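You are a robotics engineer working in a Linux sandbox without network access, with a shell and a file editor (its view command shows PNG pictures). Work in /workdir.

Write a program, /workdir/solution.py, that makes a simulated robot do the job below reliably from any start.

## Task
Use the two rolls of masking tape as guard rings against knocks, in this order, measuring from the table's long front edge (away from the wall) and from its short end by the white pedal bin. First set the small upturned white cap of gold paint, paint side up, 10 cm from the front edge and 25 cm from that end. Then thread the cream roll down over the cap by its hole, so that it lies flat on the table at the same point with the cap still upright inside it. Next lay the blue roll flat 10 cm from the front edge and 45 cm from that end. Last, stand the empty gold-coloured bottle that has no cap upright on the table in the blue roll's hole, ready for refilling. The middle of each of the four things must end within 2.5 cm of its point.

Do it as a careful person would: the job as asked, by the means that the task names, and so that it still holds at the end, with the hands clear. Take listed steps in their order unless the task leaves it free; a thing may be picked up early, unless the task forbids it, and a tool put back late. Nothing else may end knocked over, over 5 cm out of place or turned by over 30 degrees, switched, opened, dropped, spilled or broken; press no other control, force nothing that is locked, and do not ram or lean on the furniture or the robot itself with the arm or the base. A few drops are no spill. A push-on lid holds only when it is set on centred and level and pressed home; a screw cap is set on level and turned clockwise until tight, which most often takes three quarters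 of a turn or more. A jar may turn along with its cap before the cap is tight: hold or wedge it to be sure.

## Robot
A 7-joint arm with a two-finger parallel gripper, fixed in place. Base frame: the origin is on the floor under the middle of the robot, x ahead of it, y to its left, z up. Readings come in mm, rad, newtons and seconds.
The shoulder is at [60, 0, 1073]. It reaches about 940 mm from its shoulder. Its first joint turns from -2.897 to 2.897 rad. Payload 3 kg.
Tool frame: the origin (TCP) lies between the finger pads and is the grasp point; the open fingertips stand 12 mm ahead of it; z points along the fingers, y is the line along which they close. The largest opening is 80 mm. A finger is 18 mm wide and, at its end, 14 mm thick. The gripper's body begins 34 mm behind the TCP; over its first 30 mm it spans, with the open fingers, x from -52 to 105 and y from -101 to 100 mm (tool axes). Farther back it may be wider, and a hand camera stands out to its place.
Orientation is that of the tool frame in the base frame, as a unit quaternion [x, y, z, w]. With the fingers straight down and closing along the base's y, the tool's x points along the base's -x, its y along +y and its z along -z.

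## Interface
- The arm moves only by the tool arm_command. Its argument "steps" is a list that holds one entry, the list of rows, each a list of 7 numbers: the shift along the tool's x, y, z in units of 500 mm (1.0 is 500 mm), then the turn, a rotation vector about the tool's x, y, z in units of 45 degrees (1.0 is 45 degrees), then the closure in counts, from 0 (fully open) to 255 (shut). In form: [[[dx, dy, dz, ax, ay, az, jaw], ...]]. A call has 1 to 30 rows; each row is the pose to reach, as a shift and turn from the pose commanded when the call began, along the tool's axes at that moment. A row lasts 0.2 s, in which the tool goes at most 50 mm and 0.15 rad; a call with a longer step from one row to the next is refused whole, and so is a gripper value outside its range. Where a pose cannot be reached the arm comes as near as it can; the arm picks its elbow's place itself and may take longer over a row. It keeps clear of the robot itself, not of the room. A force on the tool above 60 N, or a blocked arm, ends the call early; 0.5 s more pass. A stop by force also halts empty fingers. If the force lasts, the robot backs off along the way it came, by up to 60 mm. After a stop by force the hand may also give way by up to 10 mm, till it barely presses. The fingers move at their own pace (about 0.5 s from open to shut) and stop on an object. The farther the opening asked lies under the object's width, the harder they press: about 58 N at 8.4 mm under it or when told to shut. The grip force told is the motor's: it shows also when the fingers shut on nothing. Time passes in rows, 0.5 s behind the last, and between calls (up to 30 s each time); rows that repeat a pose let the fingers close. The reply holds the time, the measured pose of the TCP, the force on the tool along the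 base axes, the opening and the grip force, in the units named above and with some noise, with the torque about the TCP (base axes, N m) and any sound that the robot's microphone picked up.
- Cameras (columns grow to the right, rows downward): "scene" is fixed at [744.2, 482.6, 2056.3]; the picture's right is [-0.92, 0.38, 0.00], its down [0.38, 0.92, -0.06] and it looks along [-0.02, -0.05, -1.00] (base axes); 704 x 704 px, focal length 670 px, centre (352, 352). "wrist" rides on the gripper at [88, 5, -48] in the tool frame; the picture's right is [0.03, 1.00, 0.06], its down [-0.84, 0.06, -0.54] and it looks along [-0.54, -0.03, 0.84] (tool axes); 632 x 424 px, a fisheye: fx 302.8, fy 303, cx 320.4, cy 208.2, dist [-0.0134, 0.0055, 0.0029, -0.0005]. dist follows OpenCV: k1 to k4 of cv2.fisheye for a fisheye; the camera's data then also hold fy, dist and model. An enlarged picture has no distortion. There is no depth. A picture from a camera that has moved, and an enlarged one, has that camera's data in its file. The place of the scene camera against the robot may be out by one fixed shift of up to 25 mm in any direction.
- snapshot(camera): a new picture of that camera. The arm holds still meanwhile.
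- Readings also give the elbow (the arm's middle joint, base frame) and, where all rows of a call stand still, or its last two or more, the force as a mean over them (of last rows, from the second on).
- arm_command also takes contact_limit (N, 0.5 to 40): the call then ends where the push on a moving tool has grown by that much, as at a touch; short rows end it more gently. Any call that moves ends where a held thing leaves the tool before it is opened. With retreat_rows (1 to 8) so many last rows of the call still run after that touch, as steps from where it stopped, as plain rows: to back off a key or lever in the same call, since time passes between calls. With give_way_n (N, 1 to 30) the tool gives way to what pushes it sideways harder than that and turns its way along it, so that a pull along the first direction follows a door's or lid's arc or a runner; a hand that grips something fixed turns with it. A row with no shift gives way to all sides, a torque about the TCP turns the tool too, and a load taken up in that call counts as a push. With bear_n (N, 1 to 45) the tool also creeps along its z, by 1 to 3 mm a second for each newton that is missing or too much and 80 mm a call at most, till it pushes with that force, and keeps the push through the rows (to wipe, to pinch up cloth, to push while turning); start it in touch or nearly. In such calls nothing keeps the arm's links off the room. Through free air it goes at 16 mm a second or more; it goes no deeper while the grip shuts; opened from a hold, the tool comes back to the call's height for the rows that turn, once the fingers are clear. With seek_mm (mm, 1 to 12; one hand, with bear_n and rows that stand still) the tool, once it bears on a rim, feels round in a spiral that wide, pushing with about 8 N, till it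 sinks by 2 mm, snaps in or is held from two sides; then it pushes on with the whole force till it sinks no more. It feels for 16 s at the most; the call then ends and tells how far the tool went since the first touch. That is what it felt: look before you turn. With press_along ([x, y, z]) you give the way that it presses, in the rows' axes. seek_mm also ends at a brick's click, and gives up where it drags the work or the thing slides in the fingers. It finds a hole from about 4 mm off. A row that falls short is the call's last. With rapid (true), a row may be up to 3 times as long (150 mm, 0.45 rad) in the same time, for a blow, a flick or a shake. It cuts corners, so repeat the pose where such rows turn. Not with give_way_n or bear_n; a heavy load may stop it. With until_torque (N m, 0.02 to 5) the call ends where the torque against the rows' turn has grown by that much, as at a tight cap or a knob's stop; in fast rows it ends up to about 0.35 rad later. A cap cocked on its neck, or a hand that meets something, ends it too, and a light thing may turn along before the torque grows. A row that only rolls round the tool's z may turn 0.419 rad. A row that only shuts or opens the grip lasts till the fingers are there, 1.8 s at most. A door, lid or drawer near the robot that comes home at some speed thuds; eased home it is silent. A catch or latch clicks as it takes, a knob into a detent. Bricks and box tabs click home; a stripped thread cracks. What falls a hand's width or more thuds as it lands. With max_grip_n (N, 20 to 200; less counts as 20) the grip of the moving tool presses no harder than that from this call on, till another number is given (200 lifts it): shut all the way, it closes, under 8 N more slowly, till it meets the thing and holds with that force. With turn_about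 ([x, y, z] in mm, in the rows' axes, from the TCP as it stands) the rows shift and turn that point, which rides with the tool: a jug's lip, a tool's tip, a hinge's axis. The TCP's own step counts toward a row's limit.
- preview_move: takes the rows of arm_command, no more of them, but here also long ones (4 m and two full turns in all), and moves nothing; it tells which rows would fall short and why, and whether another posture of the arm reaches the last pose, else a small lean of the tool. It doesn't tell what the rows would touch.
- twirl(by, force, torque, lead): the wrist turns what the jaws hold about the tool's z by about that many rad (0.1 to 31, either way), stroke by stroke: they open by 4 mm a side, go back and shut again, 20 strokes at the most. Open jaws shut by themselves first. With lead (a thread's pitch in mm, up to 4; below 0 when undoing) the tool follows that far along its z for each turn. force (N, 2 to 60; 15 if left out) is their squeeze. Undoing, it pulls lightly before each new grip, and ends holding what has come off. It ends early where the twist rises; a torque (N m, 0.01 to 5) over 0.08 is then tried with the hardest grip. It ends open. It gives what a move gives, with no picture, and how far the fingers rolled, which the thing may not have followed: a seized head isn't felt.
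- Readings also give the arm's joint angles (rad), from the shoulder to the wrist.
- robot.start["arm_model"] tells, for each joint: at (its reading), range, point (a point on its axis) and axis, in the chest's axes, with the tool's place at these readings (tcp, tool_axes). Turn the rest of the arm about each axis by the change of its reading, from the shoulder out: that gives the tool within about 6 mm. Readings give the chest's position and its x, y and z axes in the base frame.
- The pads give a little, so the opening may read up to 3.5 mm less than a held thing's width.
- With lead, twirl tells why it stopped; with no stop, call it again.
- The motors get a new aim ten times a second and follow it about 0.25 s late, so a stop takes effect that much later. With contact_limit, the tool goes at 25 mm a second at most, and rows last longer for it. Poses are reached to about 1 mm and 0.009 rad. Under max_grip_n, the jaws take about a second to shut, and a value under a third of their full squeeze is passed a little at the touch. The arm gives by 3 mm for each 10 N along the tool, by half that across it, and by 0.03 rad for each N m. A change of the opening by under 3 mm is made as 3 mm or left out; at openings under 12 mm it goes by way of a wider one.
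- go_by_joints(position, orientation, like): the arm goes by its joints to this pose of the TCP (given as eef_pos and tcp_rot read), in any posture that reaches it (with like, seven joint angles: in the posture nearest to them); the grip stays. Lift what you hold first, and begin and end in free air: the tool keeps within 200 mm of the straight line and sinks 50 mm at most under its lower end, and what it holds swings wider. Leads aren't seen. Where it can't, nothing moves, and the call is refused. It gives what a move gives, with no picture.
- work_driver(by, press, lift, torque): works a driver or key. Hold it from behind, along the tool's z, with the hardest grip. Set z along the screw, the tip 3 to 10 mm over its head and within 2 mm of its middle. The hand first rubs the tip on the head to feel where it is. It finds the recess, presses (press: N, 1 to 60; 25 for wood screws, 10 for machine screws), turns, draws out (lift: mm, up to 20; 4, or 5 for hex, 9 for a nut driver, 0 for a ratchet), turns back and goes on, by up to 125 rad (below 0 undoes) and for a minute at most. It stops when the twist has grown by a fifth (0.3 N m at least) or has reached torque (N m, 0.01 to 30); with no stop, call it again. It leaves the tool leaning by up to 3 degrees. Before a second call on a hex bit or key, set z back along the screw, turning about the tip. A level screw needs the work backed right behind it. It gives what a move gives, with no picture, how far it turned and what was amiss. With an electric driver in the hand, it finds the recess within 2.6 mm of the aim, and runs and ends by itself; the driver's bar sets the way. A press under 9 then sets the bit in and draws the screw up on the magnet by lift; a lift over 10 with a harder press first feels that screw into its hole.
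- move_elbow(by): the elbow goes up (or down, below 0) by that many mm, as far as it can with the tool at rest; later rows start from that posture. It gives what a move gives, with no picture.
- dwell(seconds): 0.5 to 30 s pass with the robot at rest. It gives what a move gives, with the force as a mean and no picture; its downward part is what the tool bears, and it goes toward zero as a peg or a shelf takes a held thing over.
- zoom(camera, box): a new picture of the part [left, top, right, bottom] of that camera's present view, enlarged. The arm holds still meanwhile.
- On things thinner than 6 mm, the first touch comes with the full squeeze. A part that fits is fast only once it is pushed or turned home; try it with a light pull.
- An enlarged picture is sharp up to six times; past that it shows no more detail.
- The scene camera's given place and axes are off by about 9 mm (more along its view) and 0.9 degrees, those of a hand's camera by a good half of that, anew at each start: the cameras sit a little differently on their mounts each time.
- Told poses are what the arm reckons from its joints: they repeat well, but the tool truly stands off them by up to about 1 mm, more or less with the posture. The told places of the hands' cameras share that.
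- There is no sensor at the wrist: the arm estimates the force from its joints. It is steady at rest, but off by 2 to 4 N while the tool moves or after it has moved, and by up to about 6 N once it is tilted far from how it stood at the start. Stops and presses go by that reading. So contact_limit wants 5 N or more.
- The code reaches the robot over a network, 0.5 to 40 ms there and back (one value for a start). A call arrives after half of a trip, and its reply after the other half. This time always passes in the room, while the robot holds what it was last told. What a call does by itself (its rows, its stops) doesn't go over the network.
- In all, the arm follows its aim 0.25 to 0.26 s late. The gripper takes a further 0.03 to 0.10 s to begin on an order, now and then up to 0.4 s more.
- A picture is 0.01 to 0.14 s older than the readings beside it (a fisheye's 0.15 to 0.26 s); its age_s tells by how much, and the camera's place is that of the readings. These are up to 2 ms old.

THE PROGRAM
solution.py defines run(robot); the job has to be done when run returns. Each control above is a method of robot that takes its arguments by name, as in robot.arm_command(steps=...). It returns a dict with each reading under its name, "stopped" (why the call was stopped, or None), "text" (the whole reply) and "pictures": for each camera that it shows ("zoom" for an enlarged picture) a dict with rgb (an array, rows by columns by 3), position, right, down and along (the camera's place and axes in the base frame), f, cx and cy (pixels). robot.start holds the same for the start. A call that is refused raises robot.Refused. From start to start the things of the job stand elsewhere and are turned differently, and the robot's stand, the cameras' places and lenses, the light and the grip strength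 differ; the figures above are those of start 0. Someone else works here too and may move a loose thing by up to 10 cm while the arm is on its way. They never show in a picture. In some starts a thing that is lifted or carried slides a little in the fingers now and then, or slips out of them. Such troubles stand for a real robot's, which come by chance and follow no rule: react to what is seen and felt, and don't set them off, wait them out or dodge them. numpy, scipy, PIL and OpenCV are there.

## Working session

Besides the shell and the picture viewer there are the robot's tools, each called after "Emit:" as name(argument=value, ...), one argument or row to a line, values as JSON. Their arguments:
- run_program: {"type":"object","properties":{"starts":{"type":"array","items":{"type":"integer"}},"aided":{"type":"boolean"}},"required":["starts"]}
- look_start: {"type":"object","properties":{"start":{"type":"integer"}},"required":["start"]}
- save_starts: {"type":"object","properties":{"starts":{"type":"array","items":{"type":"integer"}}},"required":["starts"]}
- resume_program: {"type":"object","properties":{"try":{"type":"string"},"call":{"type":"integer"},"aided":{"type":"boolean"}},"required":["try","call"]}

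Start 0 reads:
t: 0.0
eef_pos: [47.4, 395.9, 1055.0]
tcp_rot: [0.0, 1.0, -0.001, 0.001]
wrist_force: [0.0, 0.0, 0.0]
ft_torque: [0.0, 0.0, 0.0]
opening: 80.0
gripper_force: 0.0
joint angles: [1.161, -0.487, 0.419, 2.564, 0.222, 1.04, 1.422]
elbow: [-2.8, -61.0, 1388.0]
chest position: [-0.1, -0.0, 1072.9]
chest axes: [[1.0, -0.0001, 0.0], [0.0001, 1.0, 0.0], [0.0, 0.0, 1.0]]
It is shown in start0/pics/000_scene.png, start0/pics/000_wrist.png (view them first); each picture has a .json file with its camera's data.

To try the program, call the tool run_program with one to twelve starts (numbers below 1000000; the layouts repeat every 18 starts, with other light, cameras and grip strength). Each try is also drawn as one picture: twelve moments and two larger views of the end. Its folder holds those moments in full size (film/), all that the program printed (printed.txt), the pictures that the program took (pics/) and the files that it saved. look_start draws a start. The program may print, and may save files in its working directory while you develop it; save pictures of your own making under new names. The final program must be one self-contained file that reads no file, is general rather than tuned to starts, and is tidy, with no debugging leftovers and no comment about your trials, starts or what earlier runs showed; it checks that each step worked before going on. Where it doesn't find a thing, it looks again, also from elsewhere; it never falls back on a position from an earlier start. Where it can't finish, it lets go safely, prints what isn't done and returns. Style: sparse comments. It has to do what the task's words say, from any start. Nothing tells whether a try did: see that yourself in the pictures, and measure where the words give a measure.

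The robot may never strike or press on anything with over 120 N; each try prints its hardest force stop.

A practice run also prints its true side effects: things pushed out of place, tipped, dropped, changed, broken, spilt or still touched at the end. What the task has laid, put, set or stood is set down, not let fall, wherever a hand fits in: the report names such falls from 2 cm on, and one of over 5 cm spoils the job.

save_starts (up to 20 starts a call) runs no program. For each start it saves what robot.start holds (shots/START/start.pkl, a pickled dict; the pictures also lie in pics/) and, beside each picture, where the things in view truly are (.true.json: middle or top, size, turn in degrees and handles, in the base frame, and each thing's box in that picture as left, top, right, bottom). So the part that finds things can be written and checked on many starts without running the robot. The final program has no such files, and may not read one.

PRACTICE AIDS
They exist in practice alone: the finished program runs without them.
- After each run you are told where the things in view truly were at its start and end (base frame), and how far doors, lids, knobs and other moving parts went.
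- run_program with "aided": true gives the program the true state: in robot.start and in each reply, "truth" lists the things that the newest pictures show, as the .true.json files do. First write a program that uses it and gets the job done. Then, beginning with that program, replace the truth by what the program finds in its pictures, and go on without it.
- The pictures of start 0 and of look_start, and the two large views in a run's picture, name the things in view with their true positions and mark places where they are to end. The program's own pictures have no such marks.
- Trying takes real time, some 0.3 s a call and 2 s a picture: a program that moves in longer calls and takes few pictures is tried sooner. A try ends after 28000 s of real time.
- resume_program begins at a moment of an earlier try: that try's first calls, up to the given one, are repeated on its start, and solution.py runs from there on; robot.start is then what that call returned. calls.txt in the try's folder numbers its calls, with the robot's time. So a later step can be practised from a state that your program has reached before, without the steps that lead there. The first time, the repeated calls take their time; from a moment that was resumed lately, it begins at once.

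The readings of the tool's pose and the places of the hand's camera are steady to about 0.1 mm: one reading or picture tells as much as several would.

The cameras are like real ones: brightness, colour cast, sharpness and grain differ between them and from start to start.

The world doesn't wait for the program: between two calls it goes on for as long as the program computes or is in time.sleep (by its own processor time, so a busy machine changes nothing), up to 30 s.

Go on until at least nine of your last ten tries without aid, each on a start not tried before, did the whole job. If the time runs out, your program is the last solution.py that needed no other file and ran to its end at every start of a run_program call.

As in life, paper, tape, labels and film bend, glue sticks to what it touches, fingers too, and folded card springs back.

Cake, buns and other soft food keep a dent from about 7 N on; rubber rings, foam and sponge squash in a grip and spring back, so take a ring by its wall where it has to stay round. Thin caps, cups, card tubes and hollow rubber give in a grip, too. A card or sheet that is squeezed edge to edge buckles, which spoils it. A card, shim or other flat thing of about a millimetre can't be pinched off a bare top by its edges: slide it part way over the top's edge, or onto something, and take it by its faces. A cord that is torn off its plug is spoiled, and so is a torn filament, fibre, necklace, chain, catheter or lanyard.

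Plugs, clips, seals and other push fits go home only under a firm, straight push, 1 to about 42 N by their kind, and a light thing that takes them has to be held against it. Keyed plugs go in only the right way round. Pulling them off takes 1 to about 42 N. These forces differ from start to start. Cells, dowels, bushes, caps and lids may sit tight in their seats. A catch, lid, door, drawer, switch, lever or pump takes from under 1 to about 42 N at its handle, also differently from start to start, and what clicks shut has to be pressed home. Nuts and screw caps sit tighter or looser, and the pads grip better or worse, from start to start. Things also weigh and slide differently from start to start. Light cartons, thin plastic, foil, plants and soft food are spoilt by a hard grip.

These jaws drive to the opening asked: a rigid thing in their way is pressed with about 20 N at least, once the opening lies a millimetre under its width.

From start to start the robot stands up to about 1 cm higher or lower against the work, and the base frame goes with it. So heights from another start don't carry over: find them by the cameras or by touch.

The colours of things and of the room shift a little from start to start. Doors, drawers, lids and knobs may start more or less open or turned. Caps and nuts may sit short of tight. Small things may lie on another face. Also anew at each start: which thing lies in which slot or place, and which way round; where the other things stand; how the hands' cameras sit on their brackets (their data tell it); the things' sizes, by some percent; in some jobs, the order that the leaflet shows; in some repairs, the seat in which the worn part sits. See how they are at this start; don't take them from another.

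```bash
cd /workdir; ls -laR . | head -50; cat start0/pics/*.json; nproc; python3 -c "import cv2, scipy, numpy; print(cv2.__version__, scipy.__version__, numpy.__version__)"; pip list 2>/dev/null
```

```text
.:
total 16
drwxr-xr-x  4 agent agent 4096 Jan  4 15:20 .
drwxr-xr-x 22 root  root  4096 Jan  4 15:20 ..
drwxr-xr-x  2 agent agent 4096 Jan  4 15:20 pics
drwxr-xr-x  3 agent agent 4096 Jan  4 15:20 start0

./pics:
total 8
drwxr-xr-x 2 agent agent 4096 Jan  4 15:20 .
drwxr-xr-x 4 agent agent 4096 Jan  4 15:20 ..

./start0:
total 12
drwxr-xr-x 3 agent agent 4096 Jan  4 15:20 .
drwxr-xr-x 4 agent agent 4096 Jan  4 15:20 ..
drwxr-xr-x 2 agent agent 4096 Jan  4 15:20 pics

./start0/pics:
total 1124
drwxr-xr-x 2 agent agent   4096 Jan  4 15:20 .
drwxr-xr-x 3 agent agent   4096 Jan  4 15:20 ..
-rw-r--r-- 1 agent agent    195 Jan  1  1970 000_scene.json
-rw-r--r-- 1 agent agent 780010 Jan  1  1970 000_scene.png
-rw-r--r-- 1 agent agent    274 Jan  1  1970 000_wrist.json
-rw-r--r-- 1 agent agent 350784 Jan  1  1970 000_wrist.png
{"position": [744.2, 482.6, 2056.3], "right": [-0.9242, 0.3818, 0.0], "down": [0.3811, 0.9226, -0.0591], "along": [-0.0226, -0.0547, -0.9982], "f": 669.5, "cx": 352.0, "cy": 352.0, "age_s": 0.02}{"position": [-41.6, 401.7, 1103.1], "right": [-0.0322, 0.9977, -0.0606], "down": [0.8391, 0.0599, 0.5406], "along": [0.543, -0.0334, -0.8391], "f": 302.8, "cx": 320.4, "cy": 208.2, "fy": 303.0, "dist": [-0.0134, 0.0055, 0.0029, -0.0005], "model": "fisheye", "age_s": 0.178}2
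4.12.0 1.16.1 2.3.5
```

View /workdir/start0/pics/000_scene.png

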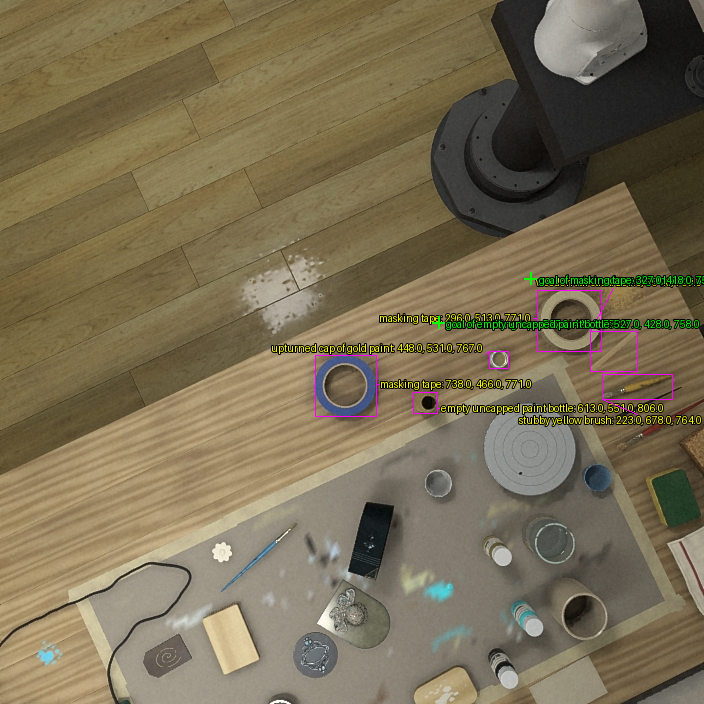

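View /workdir/start0/pics/000_wrist.png

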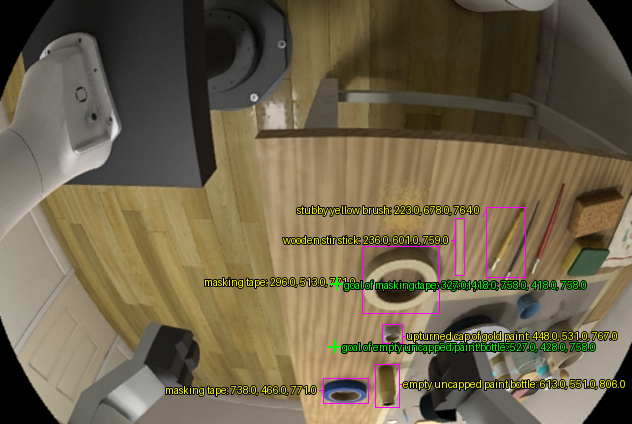

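Emit:
save_starts(
  starts=[0,1,2,3,4,5,6,7,8,9,10,11,12,13,14,15,16,17],
)

```text
shots/0: start.pkl, pics/000_scene.true.json, pics/000_wrist.true.json
shots/1: start.pkl, pics/000_scene.true.json, pics/000_wrist.true.json
shots/2: start.pkl, pics/000_scene.true.json, pics/000_wrist.true.json
shots/3: start.pkl, pics/000_scene.true.json, pics/000_wrist.true.json
shots/4: start.pkl, pics/000_scene.true.json, pics/000_wrist.true.json
shots/5: start.pkl, pics/000_scene.true.json, pics/000_wrist.true.json
shots/6: start.pkl, pics/000_scene.true.json, pics/000_wrist.true.json
shots/7: start.pkl, pics/000_scene.true.json, pics/000_wrist.true.json
shots/8: start.pkl, pics/000_scene.true.json, pics/000_wrist.true.json
shots/9: start.pkl, pics/000_scene.true.json, pics/000_wrist.true.json
shots/10: start.pkl, pics/000_scene.true.json, pics/000_wrist.true.json
shots/11: start.pkl, pics/000_scene.true.json, pics/000_wrist.true.json
shots/12: start.pkl, pics/000_scene.true.json, pics/000_wrist.true.json
shots/13: start.pkl, pics/000_scene.true.json, pics/000_wrist.true.json
shots/14: start.pkl, pics/000_scene.true.json, pics/000_wrist.true.json
shots/15: start.pkl, pics/000_scene.true.json, pics/000_wrist.true.json
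shots/16: start.pkl, pics/000_scene.true.json, pics/000_wrist.true.json
shots/17: start.pkl, pics/000_scene.true.json, pics/000_wrist.true.json
```

```bash
cd /workdir; ls -R shots/0; cat shots/0/pics/000_scene.true.json; echo; cat shots/0/pics/000_wrist.true.json; echo; python3 -c "
import pickle
d=pickle.load(open('shots/0/start.pkl','rb'))
for k,v in d.items():
    if k=='pictures':
        for c,p in v.items():
            print(c,{a:(b if a!='rgb' else b.shape) for a,b in p.items()})
    else: print(k,repr(v))
"
```

```text
shots/0:
pics
start.pkl

shots/0/pics:
000_scene.json
000_scene.png
000_scene.true.json
000_wrist.json
000_wrist.png
000_wrist.true.json
{"time_s": 0.0, "things": [{"name": "upturned cap of gold paint", "centre": [448.0, 531.0, 767.0], "size": [33.0, 33.0, 19.0], "yaw": -178.0, "tilt": 0, "foot_top_z": [758.0, 777.0], "box": [489, 351, 508, 368]}, {"name": "bare front strip", "top": [855.0, 471.0, 758.0], "size": [1100.0, 240.0], "yaw": 3.0}, {"name": "masking tape", "centre": [296.0, 513.0, 771.0], "size": [114.0, 114.0, 26.0], "yaw": 91.0, "tilt": 0, "foot_top_z": [758.0, 783.0], "box": [537, 290, 601, 351]}, {"name": "masking tape", "centre": [738.0, 466.0, 771.0], "size": [114.0, 114.0, 26.0], "yaw": -120.0, "tilt": 0, "foot_top_z": [758.0, 783.0], "box": [315, 355, 376, 416]}, {"name": "empty uncapped paint bottle", "centre": [613.0, 551.0, 806.0], "size": [37.0, 37.0, 96.0], "yaw": 102.0, "tilt": 0, "foot_top_z": [758.0, 854.0], "box": [413, 392, 437, 413]}, {"name": "wooden stir stick", "centre": [236.0, 601.0, 759.0], "size": [114.0, 10.0, 2.0], "yaw": 17.0, "tilt": 0, "foot_top_z": [758.0, 760.0], "box": [590, 331, 637, 371]}, {"name": "stubby yellow brush", "centre": [223.0, 678.0, 764.0], "size": [140.0, 13.0, 13.0], "yaw": -5.0, "tilt":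 0, "foot_top_z": [758.0, 771.0], "box": [602, 374, 672, 399]}]}
{"time_s": 0.0, "things": [{"name": "upturned cap of gold paint", "centre": [448.0, 531.0, 767.0], "size": [33.0, 33.0, 19.0], "yaw": -178.0, "tilt": 0, "foot_top_z": [758.0, 777.0], "box": [382, 324, 402, 343]}, {"name": "bare front strip", "top": [855.0, 471.0, 758.0], "size": [1100.0, 240.0], "yaw": 3.0}, {"name": "masking tape", "centre": [296.0, 513.0, 771.0], "size": [114.0, 114.0, 26.0], "yaw": 91.0, "tilt": 0, "foot_top_z": [758.0, 783.0], "box": [362, 246, 439, 313]}, {"name": "masking tape", "centre": [738.0, 466.0, 771.0], "size": [114.0, 114.0, 26.0], "yaw": -120.0, "tilt": 0, "foot_top_z": [758.0, 783.0], "box": [323, 378, 368, 403]}, {"name": "empty uncapped paint bottle", "centre": [613.0, 551.0, 806.0], "size": [37.0, 37.0, 96.0], "yaw": 102.0, "tilt": 0, "foot_top_z": [758.0, 854.0], "box": [375, 364, 399, 407]}, {"name": "wooden stir stick", "centre": [236.0, 601.0, 759.0], "size": [114.0, 10.0, 2.0], "yaw": 17.0, "tilt": 0, "foot_top_z": [758.0, 760.0], "box": [455, 218, 464, 275]}, {"name": "stubby yellow brush", "centre": [223.0, 678.0, 764.0], "size": [140.0, 13.0, 13.0], "yaw": -5.0, "tilt": 0, "foot_top_z": [758.0, 771.0], "box": [486, 207, 525, 277]}]}
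stopped None
text 't: 0.0\neef_pos: [47.4, 395.9, 1055.0]\ntcp_rot: [0.0, 1.0, -0.001, 0.001]\nwrist_force: [0.0, 0.0, 0.0]\nft_torque: [0.0, 0.0, 0.0]\nopening: 80.0\ngripper_force: 0.0\njoint angles: [1.161, -0.487, 0.419, 2.564, 0.222, 1.04, 1.422]\nelbow: [-2.8, -61.0, 1388.0]\nchest position: [-0.1, -0.0, 1072.9]\nchest axes: [[1.0, -0.0001, 0.0], [0.0001, 1.0, 0.0], [0.0, 0.0, 1.0]]'
t 0.0
eef_pos [47.4, 395.9, 1055.0]
tcp_rot [0.0, 1.0, -0.001, 0.001]
wrist_force [0.0, 0.0, 0.0]
ft_torque [0.0, 0.0, 0.0]
opening 80.0
gripper_force 0.0
joint angles [1.161, -0.487, 0.419, 2.564, 0.222, 1.04, 1.422]
elbow [-2.8, -61.0, 1388.0]
chest position [-0.1, -0.0, 1072.9]
chest axes [[1.0, -0.0001, 0.0], [0.0001, 1.0, 0.0], [0.0, 0.0, 1.0]]
scene {'position': array([ 744.2,  482.6, 2056.3]), 'right': array([-0.9242,  0.3818,  0.    ]), 'down': array([ 0.3811,  0.9226, -0.0591]), 'along': array([-0.0226, -0.0547, -0.9982]), 'f': 669.5, 'cx': 352.0, 'cy': 352.0, 'age_s': 0.02, 'rgb': (704, 704, 3)}
wrist {'position': array([ -41.6,  401.7, 1103.1]), 'right': array([-0.0322,  0.9977, -0.0606]), 'down': array([0.8391, 0.0599, 0.5406]), 'along': array([ 0.543 , -0.0334, -0.8391]), 'f': 302.8, 'cx': 320.4, 'cy': 208.2, 'fy': 303.0, 'dist': array([-0.0134,  0.0055,  0.0029, -0.0005]), 'model': 'fisheye', 'age_s': 0.178, 'rgb': (424, 632, 3)}
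arm_model {'at': [1.16064, -0.4866, 0.4194, 2.56424, 0.22113, 1.04022, 1.42192], 'range': [[-2.86234, 2.86234], [-1.72788, 1.72788], [-2.86234, 2.86234], [0.10472, 3.03687], [-2.86234, 2.86234], [-0.57596, 3.12414], [-3.64774, 2.07694]], 'point': [[60.0, 0.0, 0.0], [60.0, 0.0, 0.0], [1.1, -135.5, 279.3], [-3.2, -61.0, 314.6], [34.1, 309.3, 189.0], [34.1, 309.3, 189.0], [47.2, 396.1, 81.9]], 'axis': [[0.0, 0.0, 1.0], [-0.9171, 0.3988, 0.0], [-0.1865, -0.4288, 0.8839], [-0.9811, 0.0341, -0.1904], [0.1281, 0.8521, -0.5075], [-0.989, 0.1479, -0.0015], [0.0012, -0.0019, -1.0]], 'slides': [False, False, False, False, False, False, False], 'tcp': [47.3, 395.9, -18.1], 'tool_axes': [[-1.0, -0.0005, -0.0012], [-0.0005, 1.0, -0.0019], [0.0012, -0.0019, -1.0]]}
```

```bash
cd /workdir; mkdir -p v; python3 -c "
import pickle,numpy as np
from PIL import Image
for g in range(3):
    ims=[pickle.load(open(f'shots/{i}/start.pkl','rb'))['pictures']['scene']['rgb'] for i in range(g*6,g*6+6)]
    print([i.shape for i in ims])
    Image.fromarray(np.vstack([np.hstack(ims[:3]),np.hstack(ims[3:])])).save(f'v/sc{g}.png')
"
```

```text
[(704, 704, 3), (704, 704, 3), (704, 704, 3), (704, 704, 3), (704, 704, 3), (704, 704, 3)]
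[(704, 704, 3), (704, 704, 3), (704, 704, 3), (704, 704, 3), (704, 704, 3), (704, 704, 3)]
[(704, 704, 3), (704, 704, 3), (704, 704, 3), (704, 704, 3), (704, 704, 3), (704, 704, 3)]
```

View /workdir/v/sc0.png

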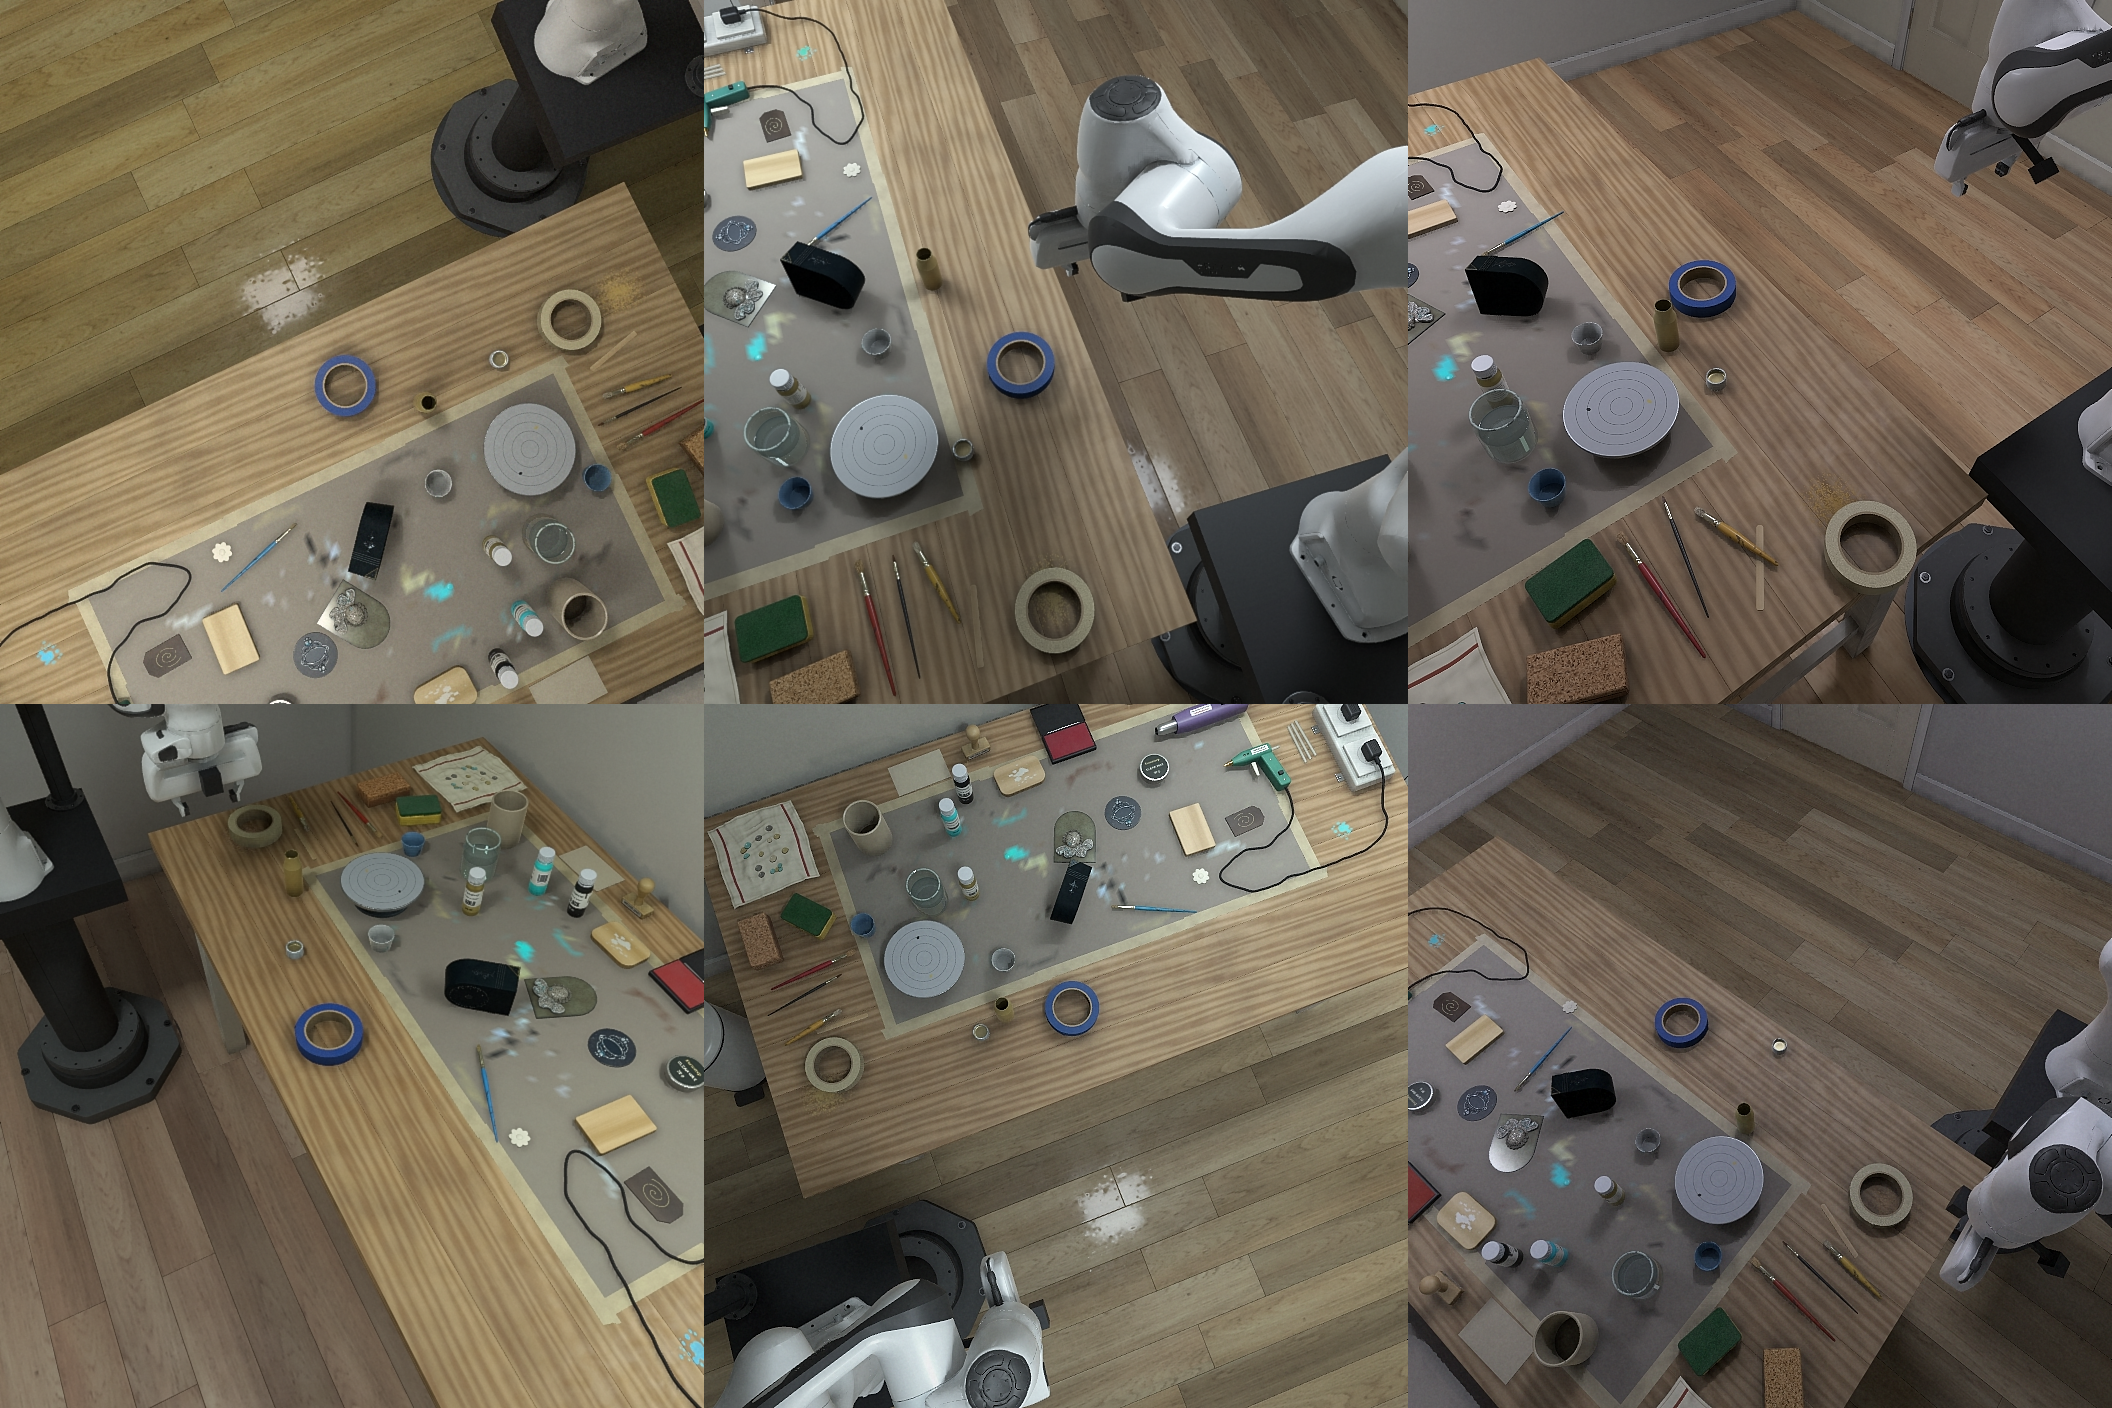

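View /workdir/v/sc1.png

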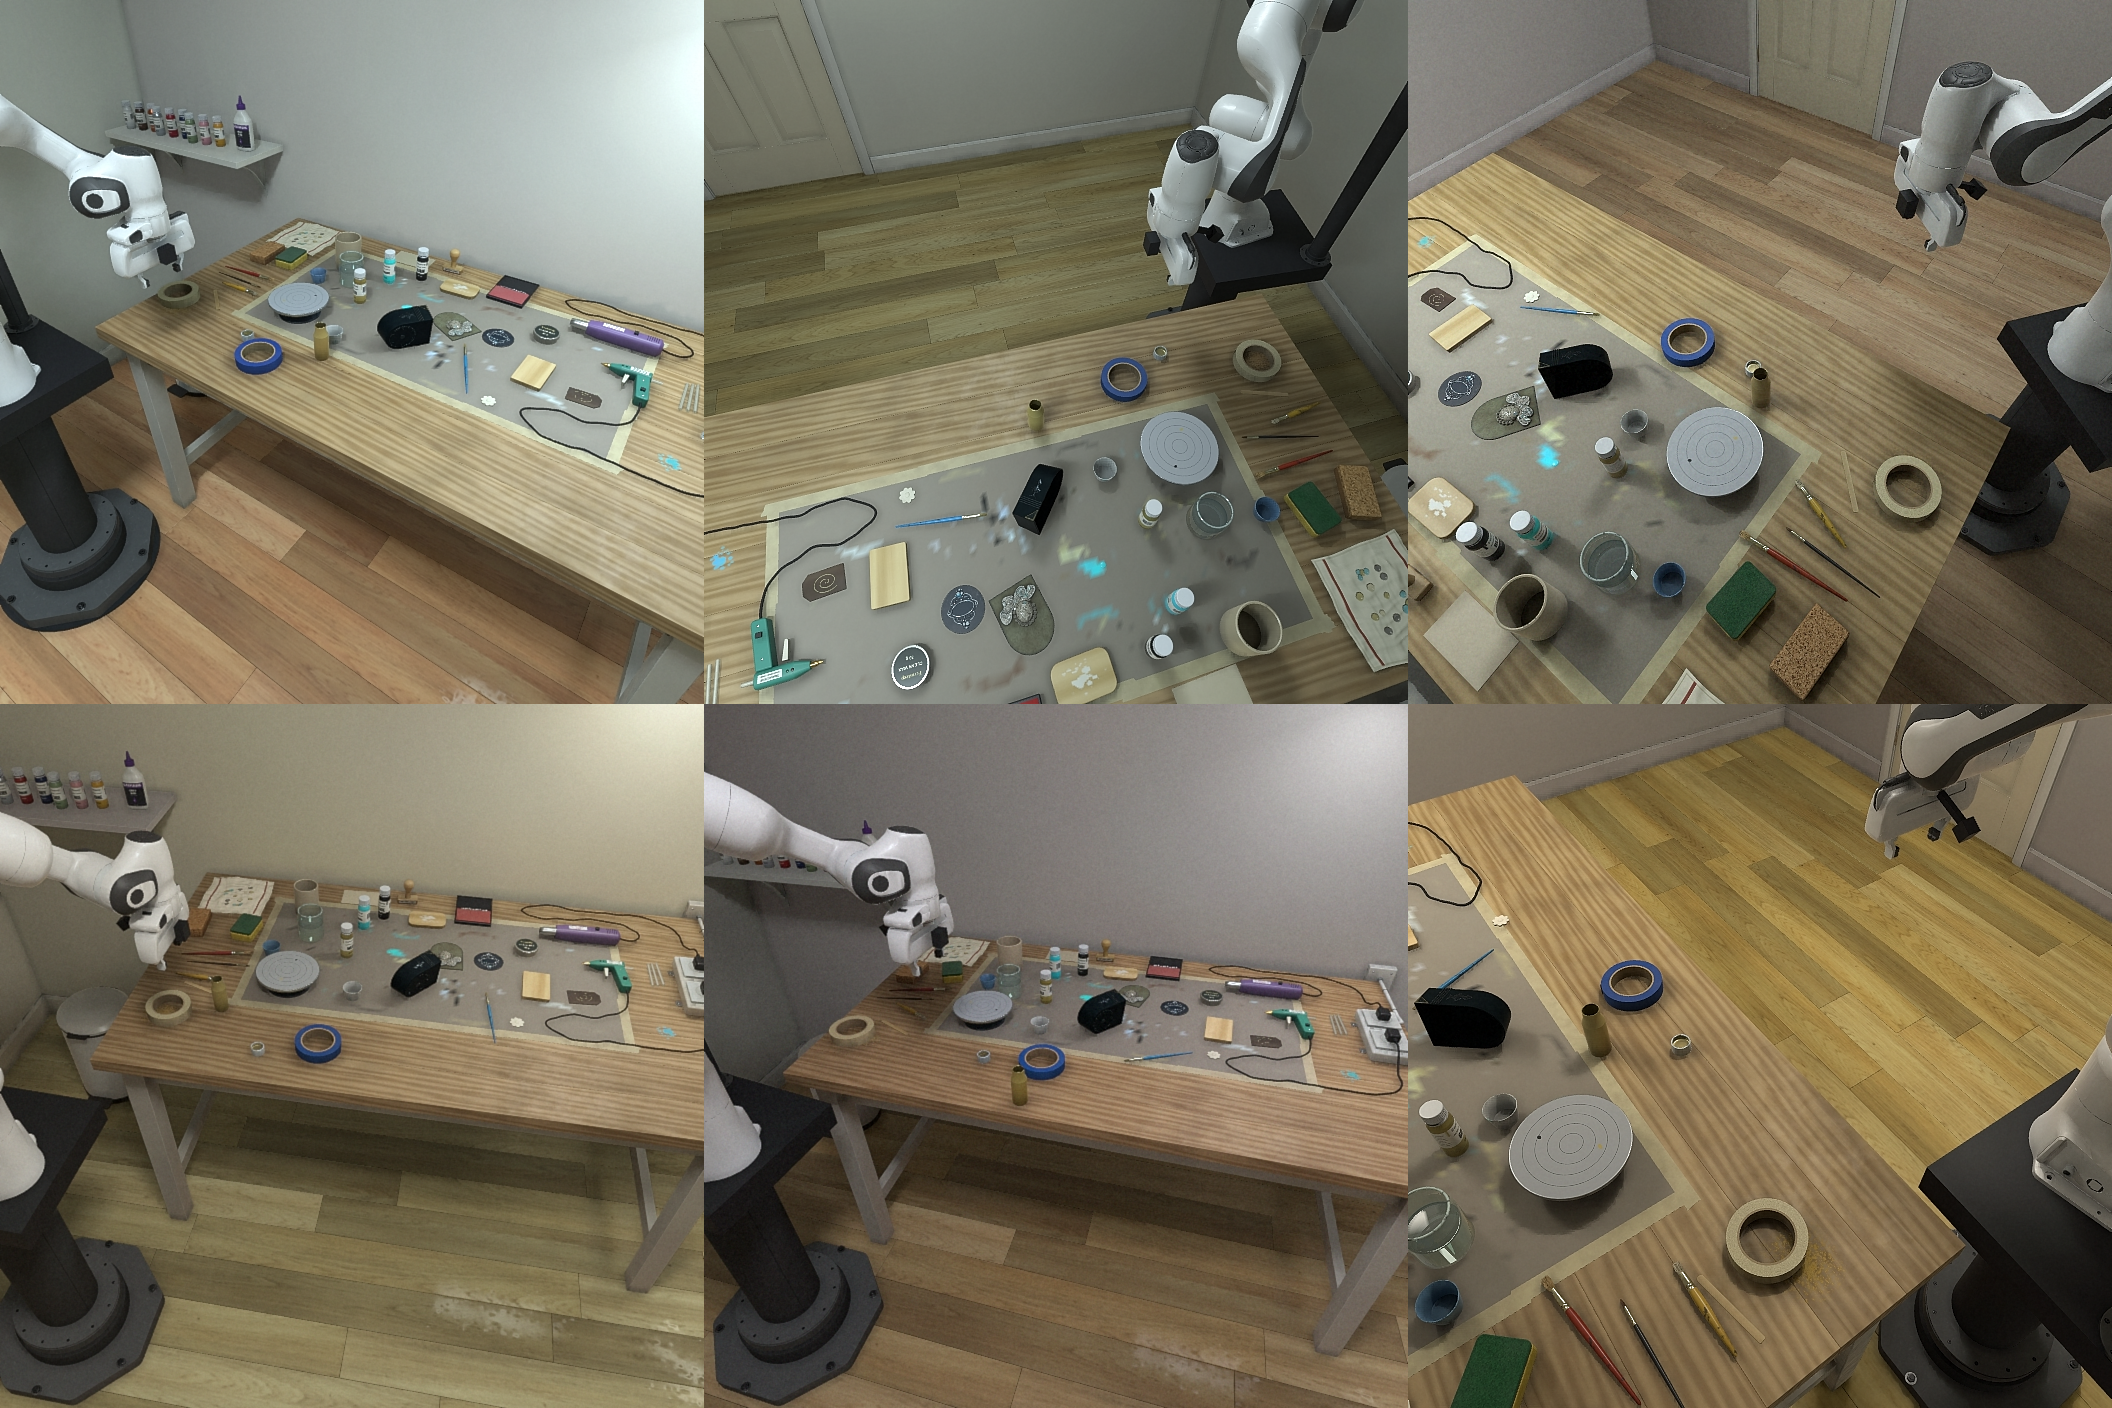

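View /workdir/v/sc2.png

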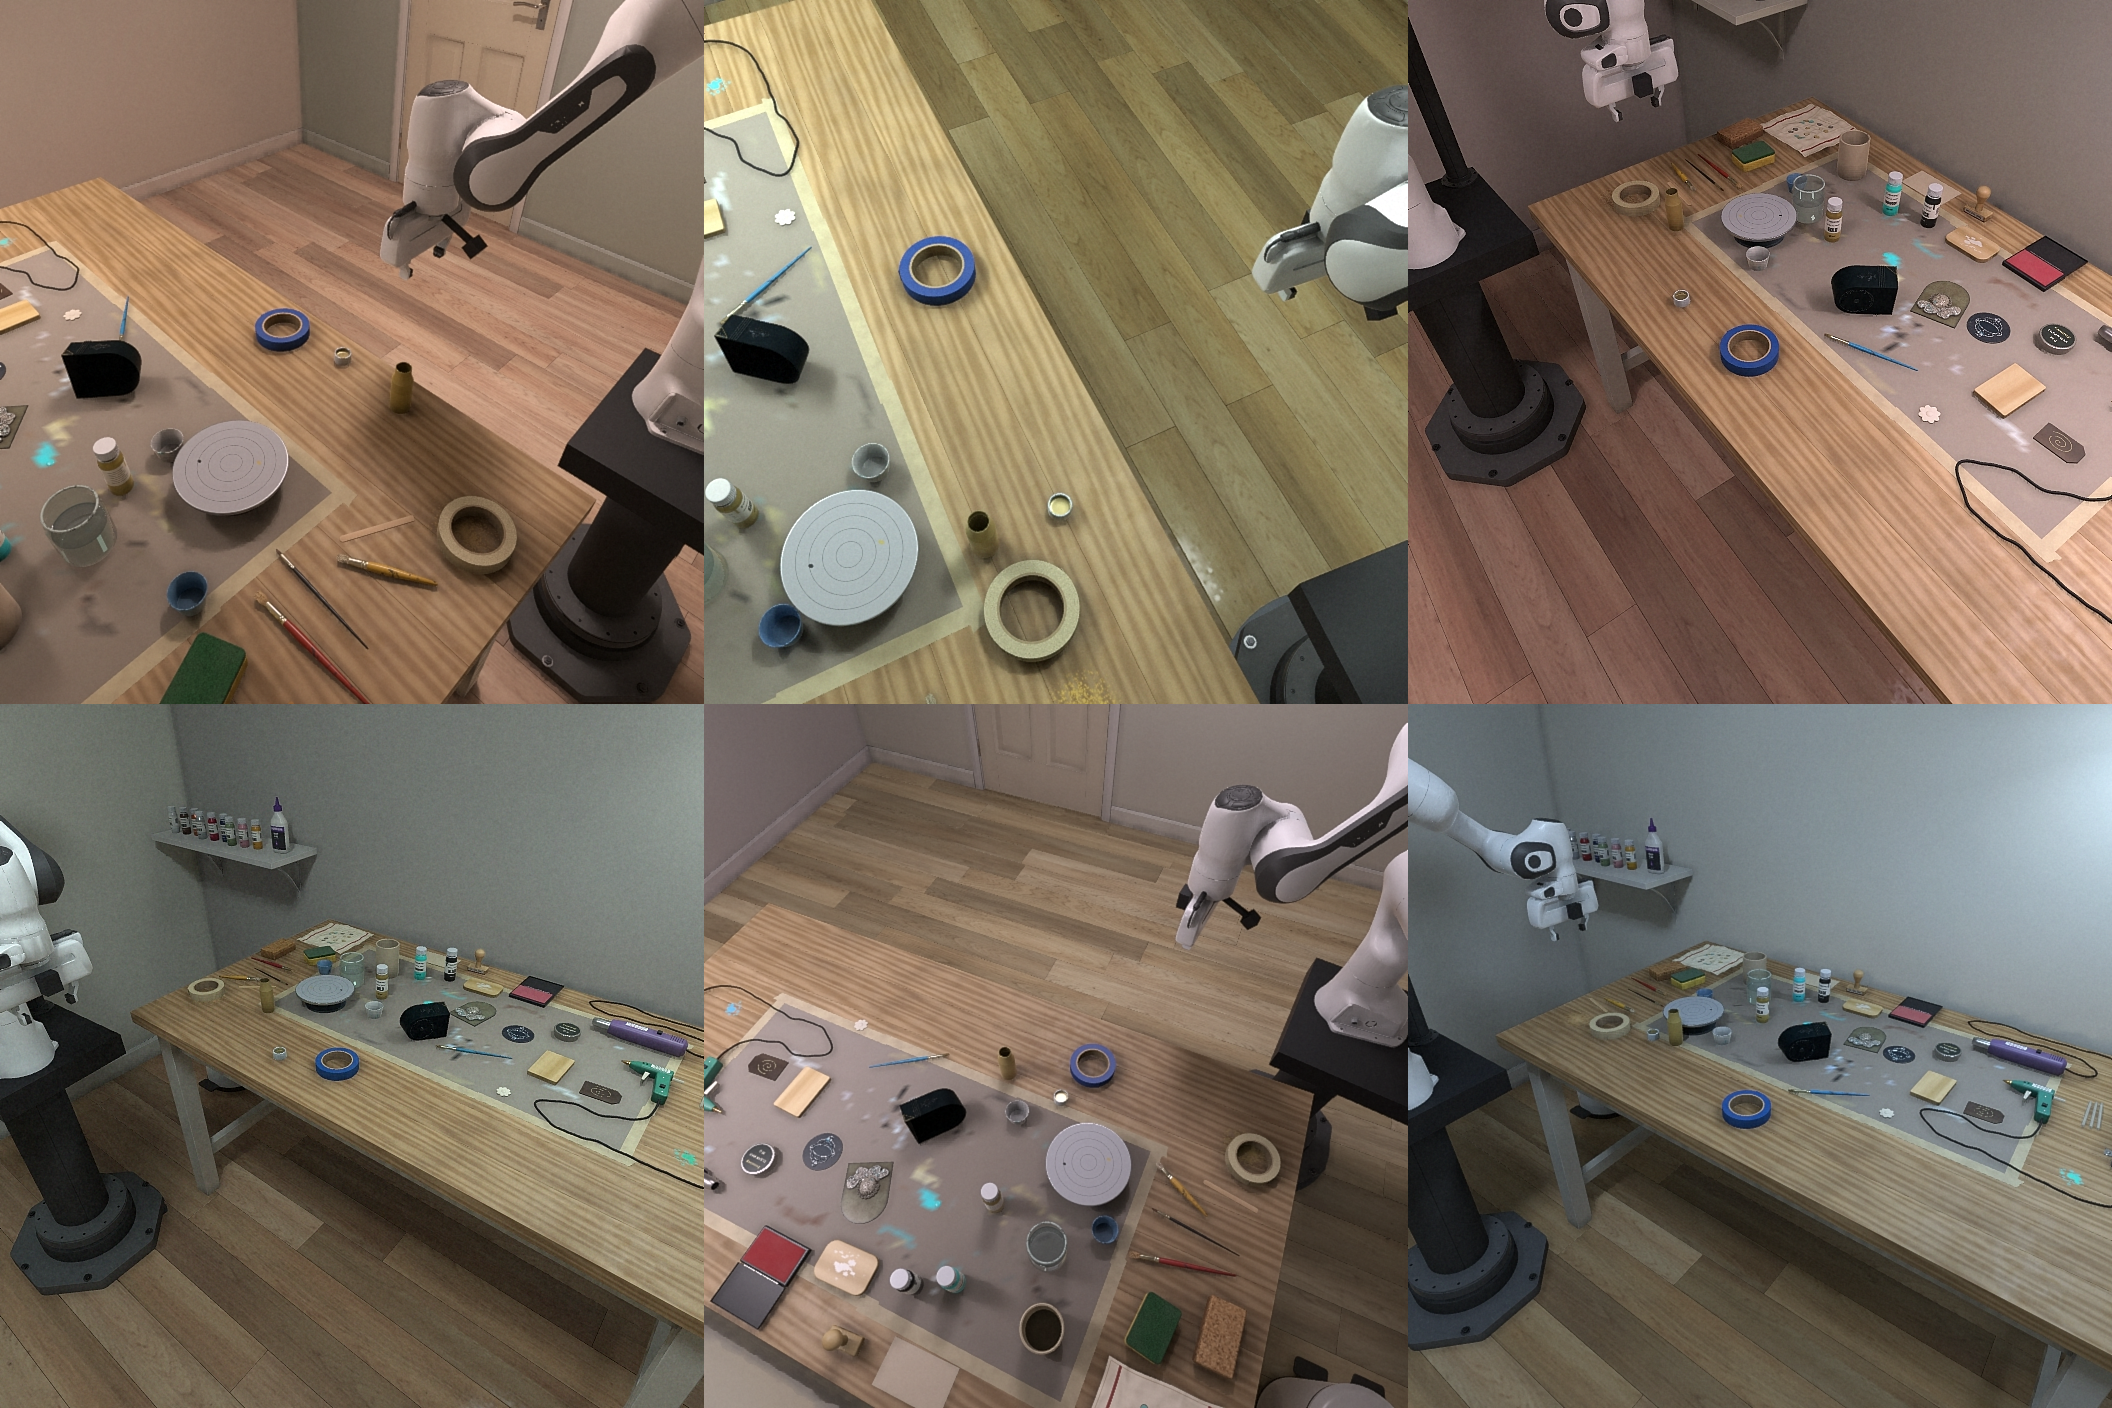

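```bash
cd /workdir; python3 -c "
import pickle,json,numpy as np
for i in range(18):
    d=pickle.load(open(f'shots/{i}/start.pkl','rb'))
    s=d['scene']
    print(i,d['eef_pos'],d['tcp_rot'],s['position'],s['right'],s['along'],s['f'], d['wrist']['f'])
    for t in json.load(open(f'shots/{i}/pics/000_scene.true.json'))['things']:
        print('    ',t['name'],t.get('centre',t.get('top')),t['size'],t['yaw'],t.get('tilt'))
"
```

```text
Traceback (most recent call last):
  File "<string>", line 5, in <module>
    s=d['scene']
      ~^^^^^^^^^
KeyError: 'scene'
```

```bash
cd /workdir; python3 -c "
import pickle,json,numpy as np
for i in range(18):
    d=pickle.load(open(f'shots/{i}/start.pkl','rb'))
    s=d['pictures']['scene']; w=d['pictures']['wrist']
    print(i,d['eef_pos'],d['tcp_rot'],s['position'],s['f'], w['f'],w['position'],w['along'],w['rgb'].shape)
    o=[]
    for t in json.load(open(f'shots/{i}/pics/000_scene.true.json'))['things']:
        if 'stick' in t['name'] or 'brush' in t['name']: continue
        o.append(t['name'][:7]+str([int(a) for a in t.get('centre',t.get('top'))])+str([int(a) for a in t['size'][1:]]).replace(' ','')+(str(t['yaw']) if 'strip' in t['name'] else ''))
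    print('    ',' '.join(o))
from PIL import Image
ims=[pickle.load(open(f'shots/{i}/start.pkl','rb'))['pictures']['wrist']['rgb'] for i in range(1,10)]
Image.fromarray(np.vstack([np.hstack(ims[k*3:k*3+3]) for k in range(3)])).save(f'v/w.png')
"
```

```text
0 [47.4, 395.9, 1055.0] [0.0, 1.0, -0.001, 0.001] [ 744.2  482.6 2056.3] 669.5 302.8 [ -41.6  401.7 1103.1] [ 0.543  -0.0334 -0.8391] (424, 632, 3)
     upturne[448, 531, 767][33,19] bare fr[855, 471, 758][240]3.0 masking[296, 513, 771][114,26] masking[738, 466, 771][114,26] empty u[613, 551, 806][37,96]
1 [472.4, 288.9, 1052.8] [0.0, 1.0, 0.0, 0.0] [   6.9  485.1 1812.3] 651.1 351.1 [ 378.   289.8 1100.4] [ 0.5602  0.0653 -0.8257] (424, 632, 3)
     upturne[356, 549, 766][33,19] bare fr[781, 441, 756][240]3.0 masking[81, 472, 769][116,26] masking[477, 419, 769][116,26] empty u[689, 533, 804][37,96]
2 [445.1, 11.4, 993.7] [0.0, 1.0, 0.0, 0.0] [ -57.   758.9 1589.2] 651.8 321.9 [ 356.6   15.8 1040.5] [ 0.5133 -0.0269 -0.8578] (424, 632, 3)
     upturne[488, 476, 764][33,19] bare fr[883, 408, 755][240]2.0 masking[138, 451, 768][119,26] masking[674, 392, 768][119,26] empty u[601, 501, 803][37,96]
3 [343.9, 395.1, 991.6] [0.0, 1.0, 0.0, 0.0] [1430.   136.  1773.5] 696.7 334.7 [ 253.4  397.9 1038.7] [ 0.6305 -0.0138 -0.7761] (424, 632, 3)Traceback (most recent call last):
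  File "<string>", line 10, in <module>
    o.append(t['name'][:7]+str([int(a) for a in t.get('centre',t.get('top'))])+str([int(a) for a in t['size'][1:]]).replace(' ','')+(str(t['yaw']) if 'strip' in t['name'] else ''))
                                                                                                    ~^^^^^^^^
KeyError: 'size'
```

View /workdir/v/w.png

```text
The path /workdir/v/w.png does not exist. Please provide a valid path.
```

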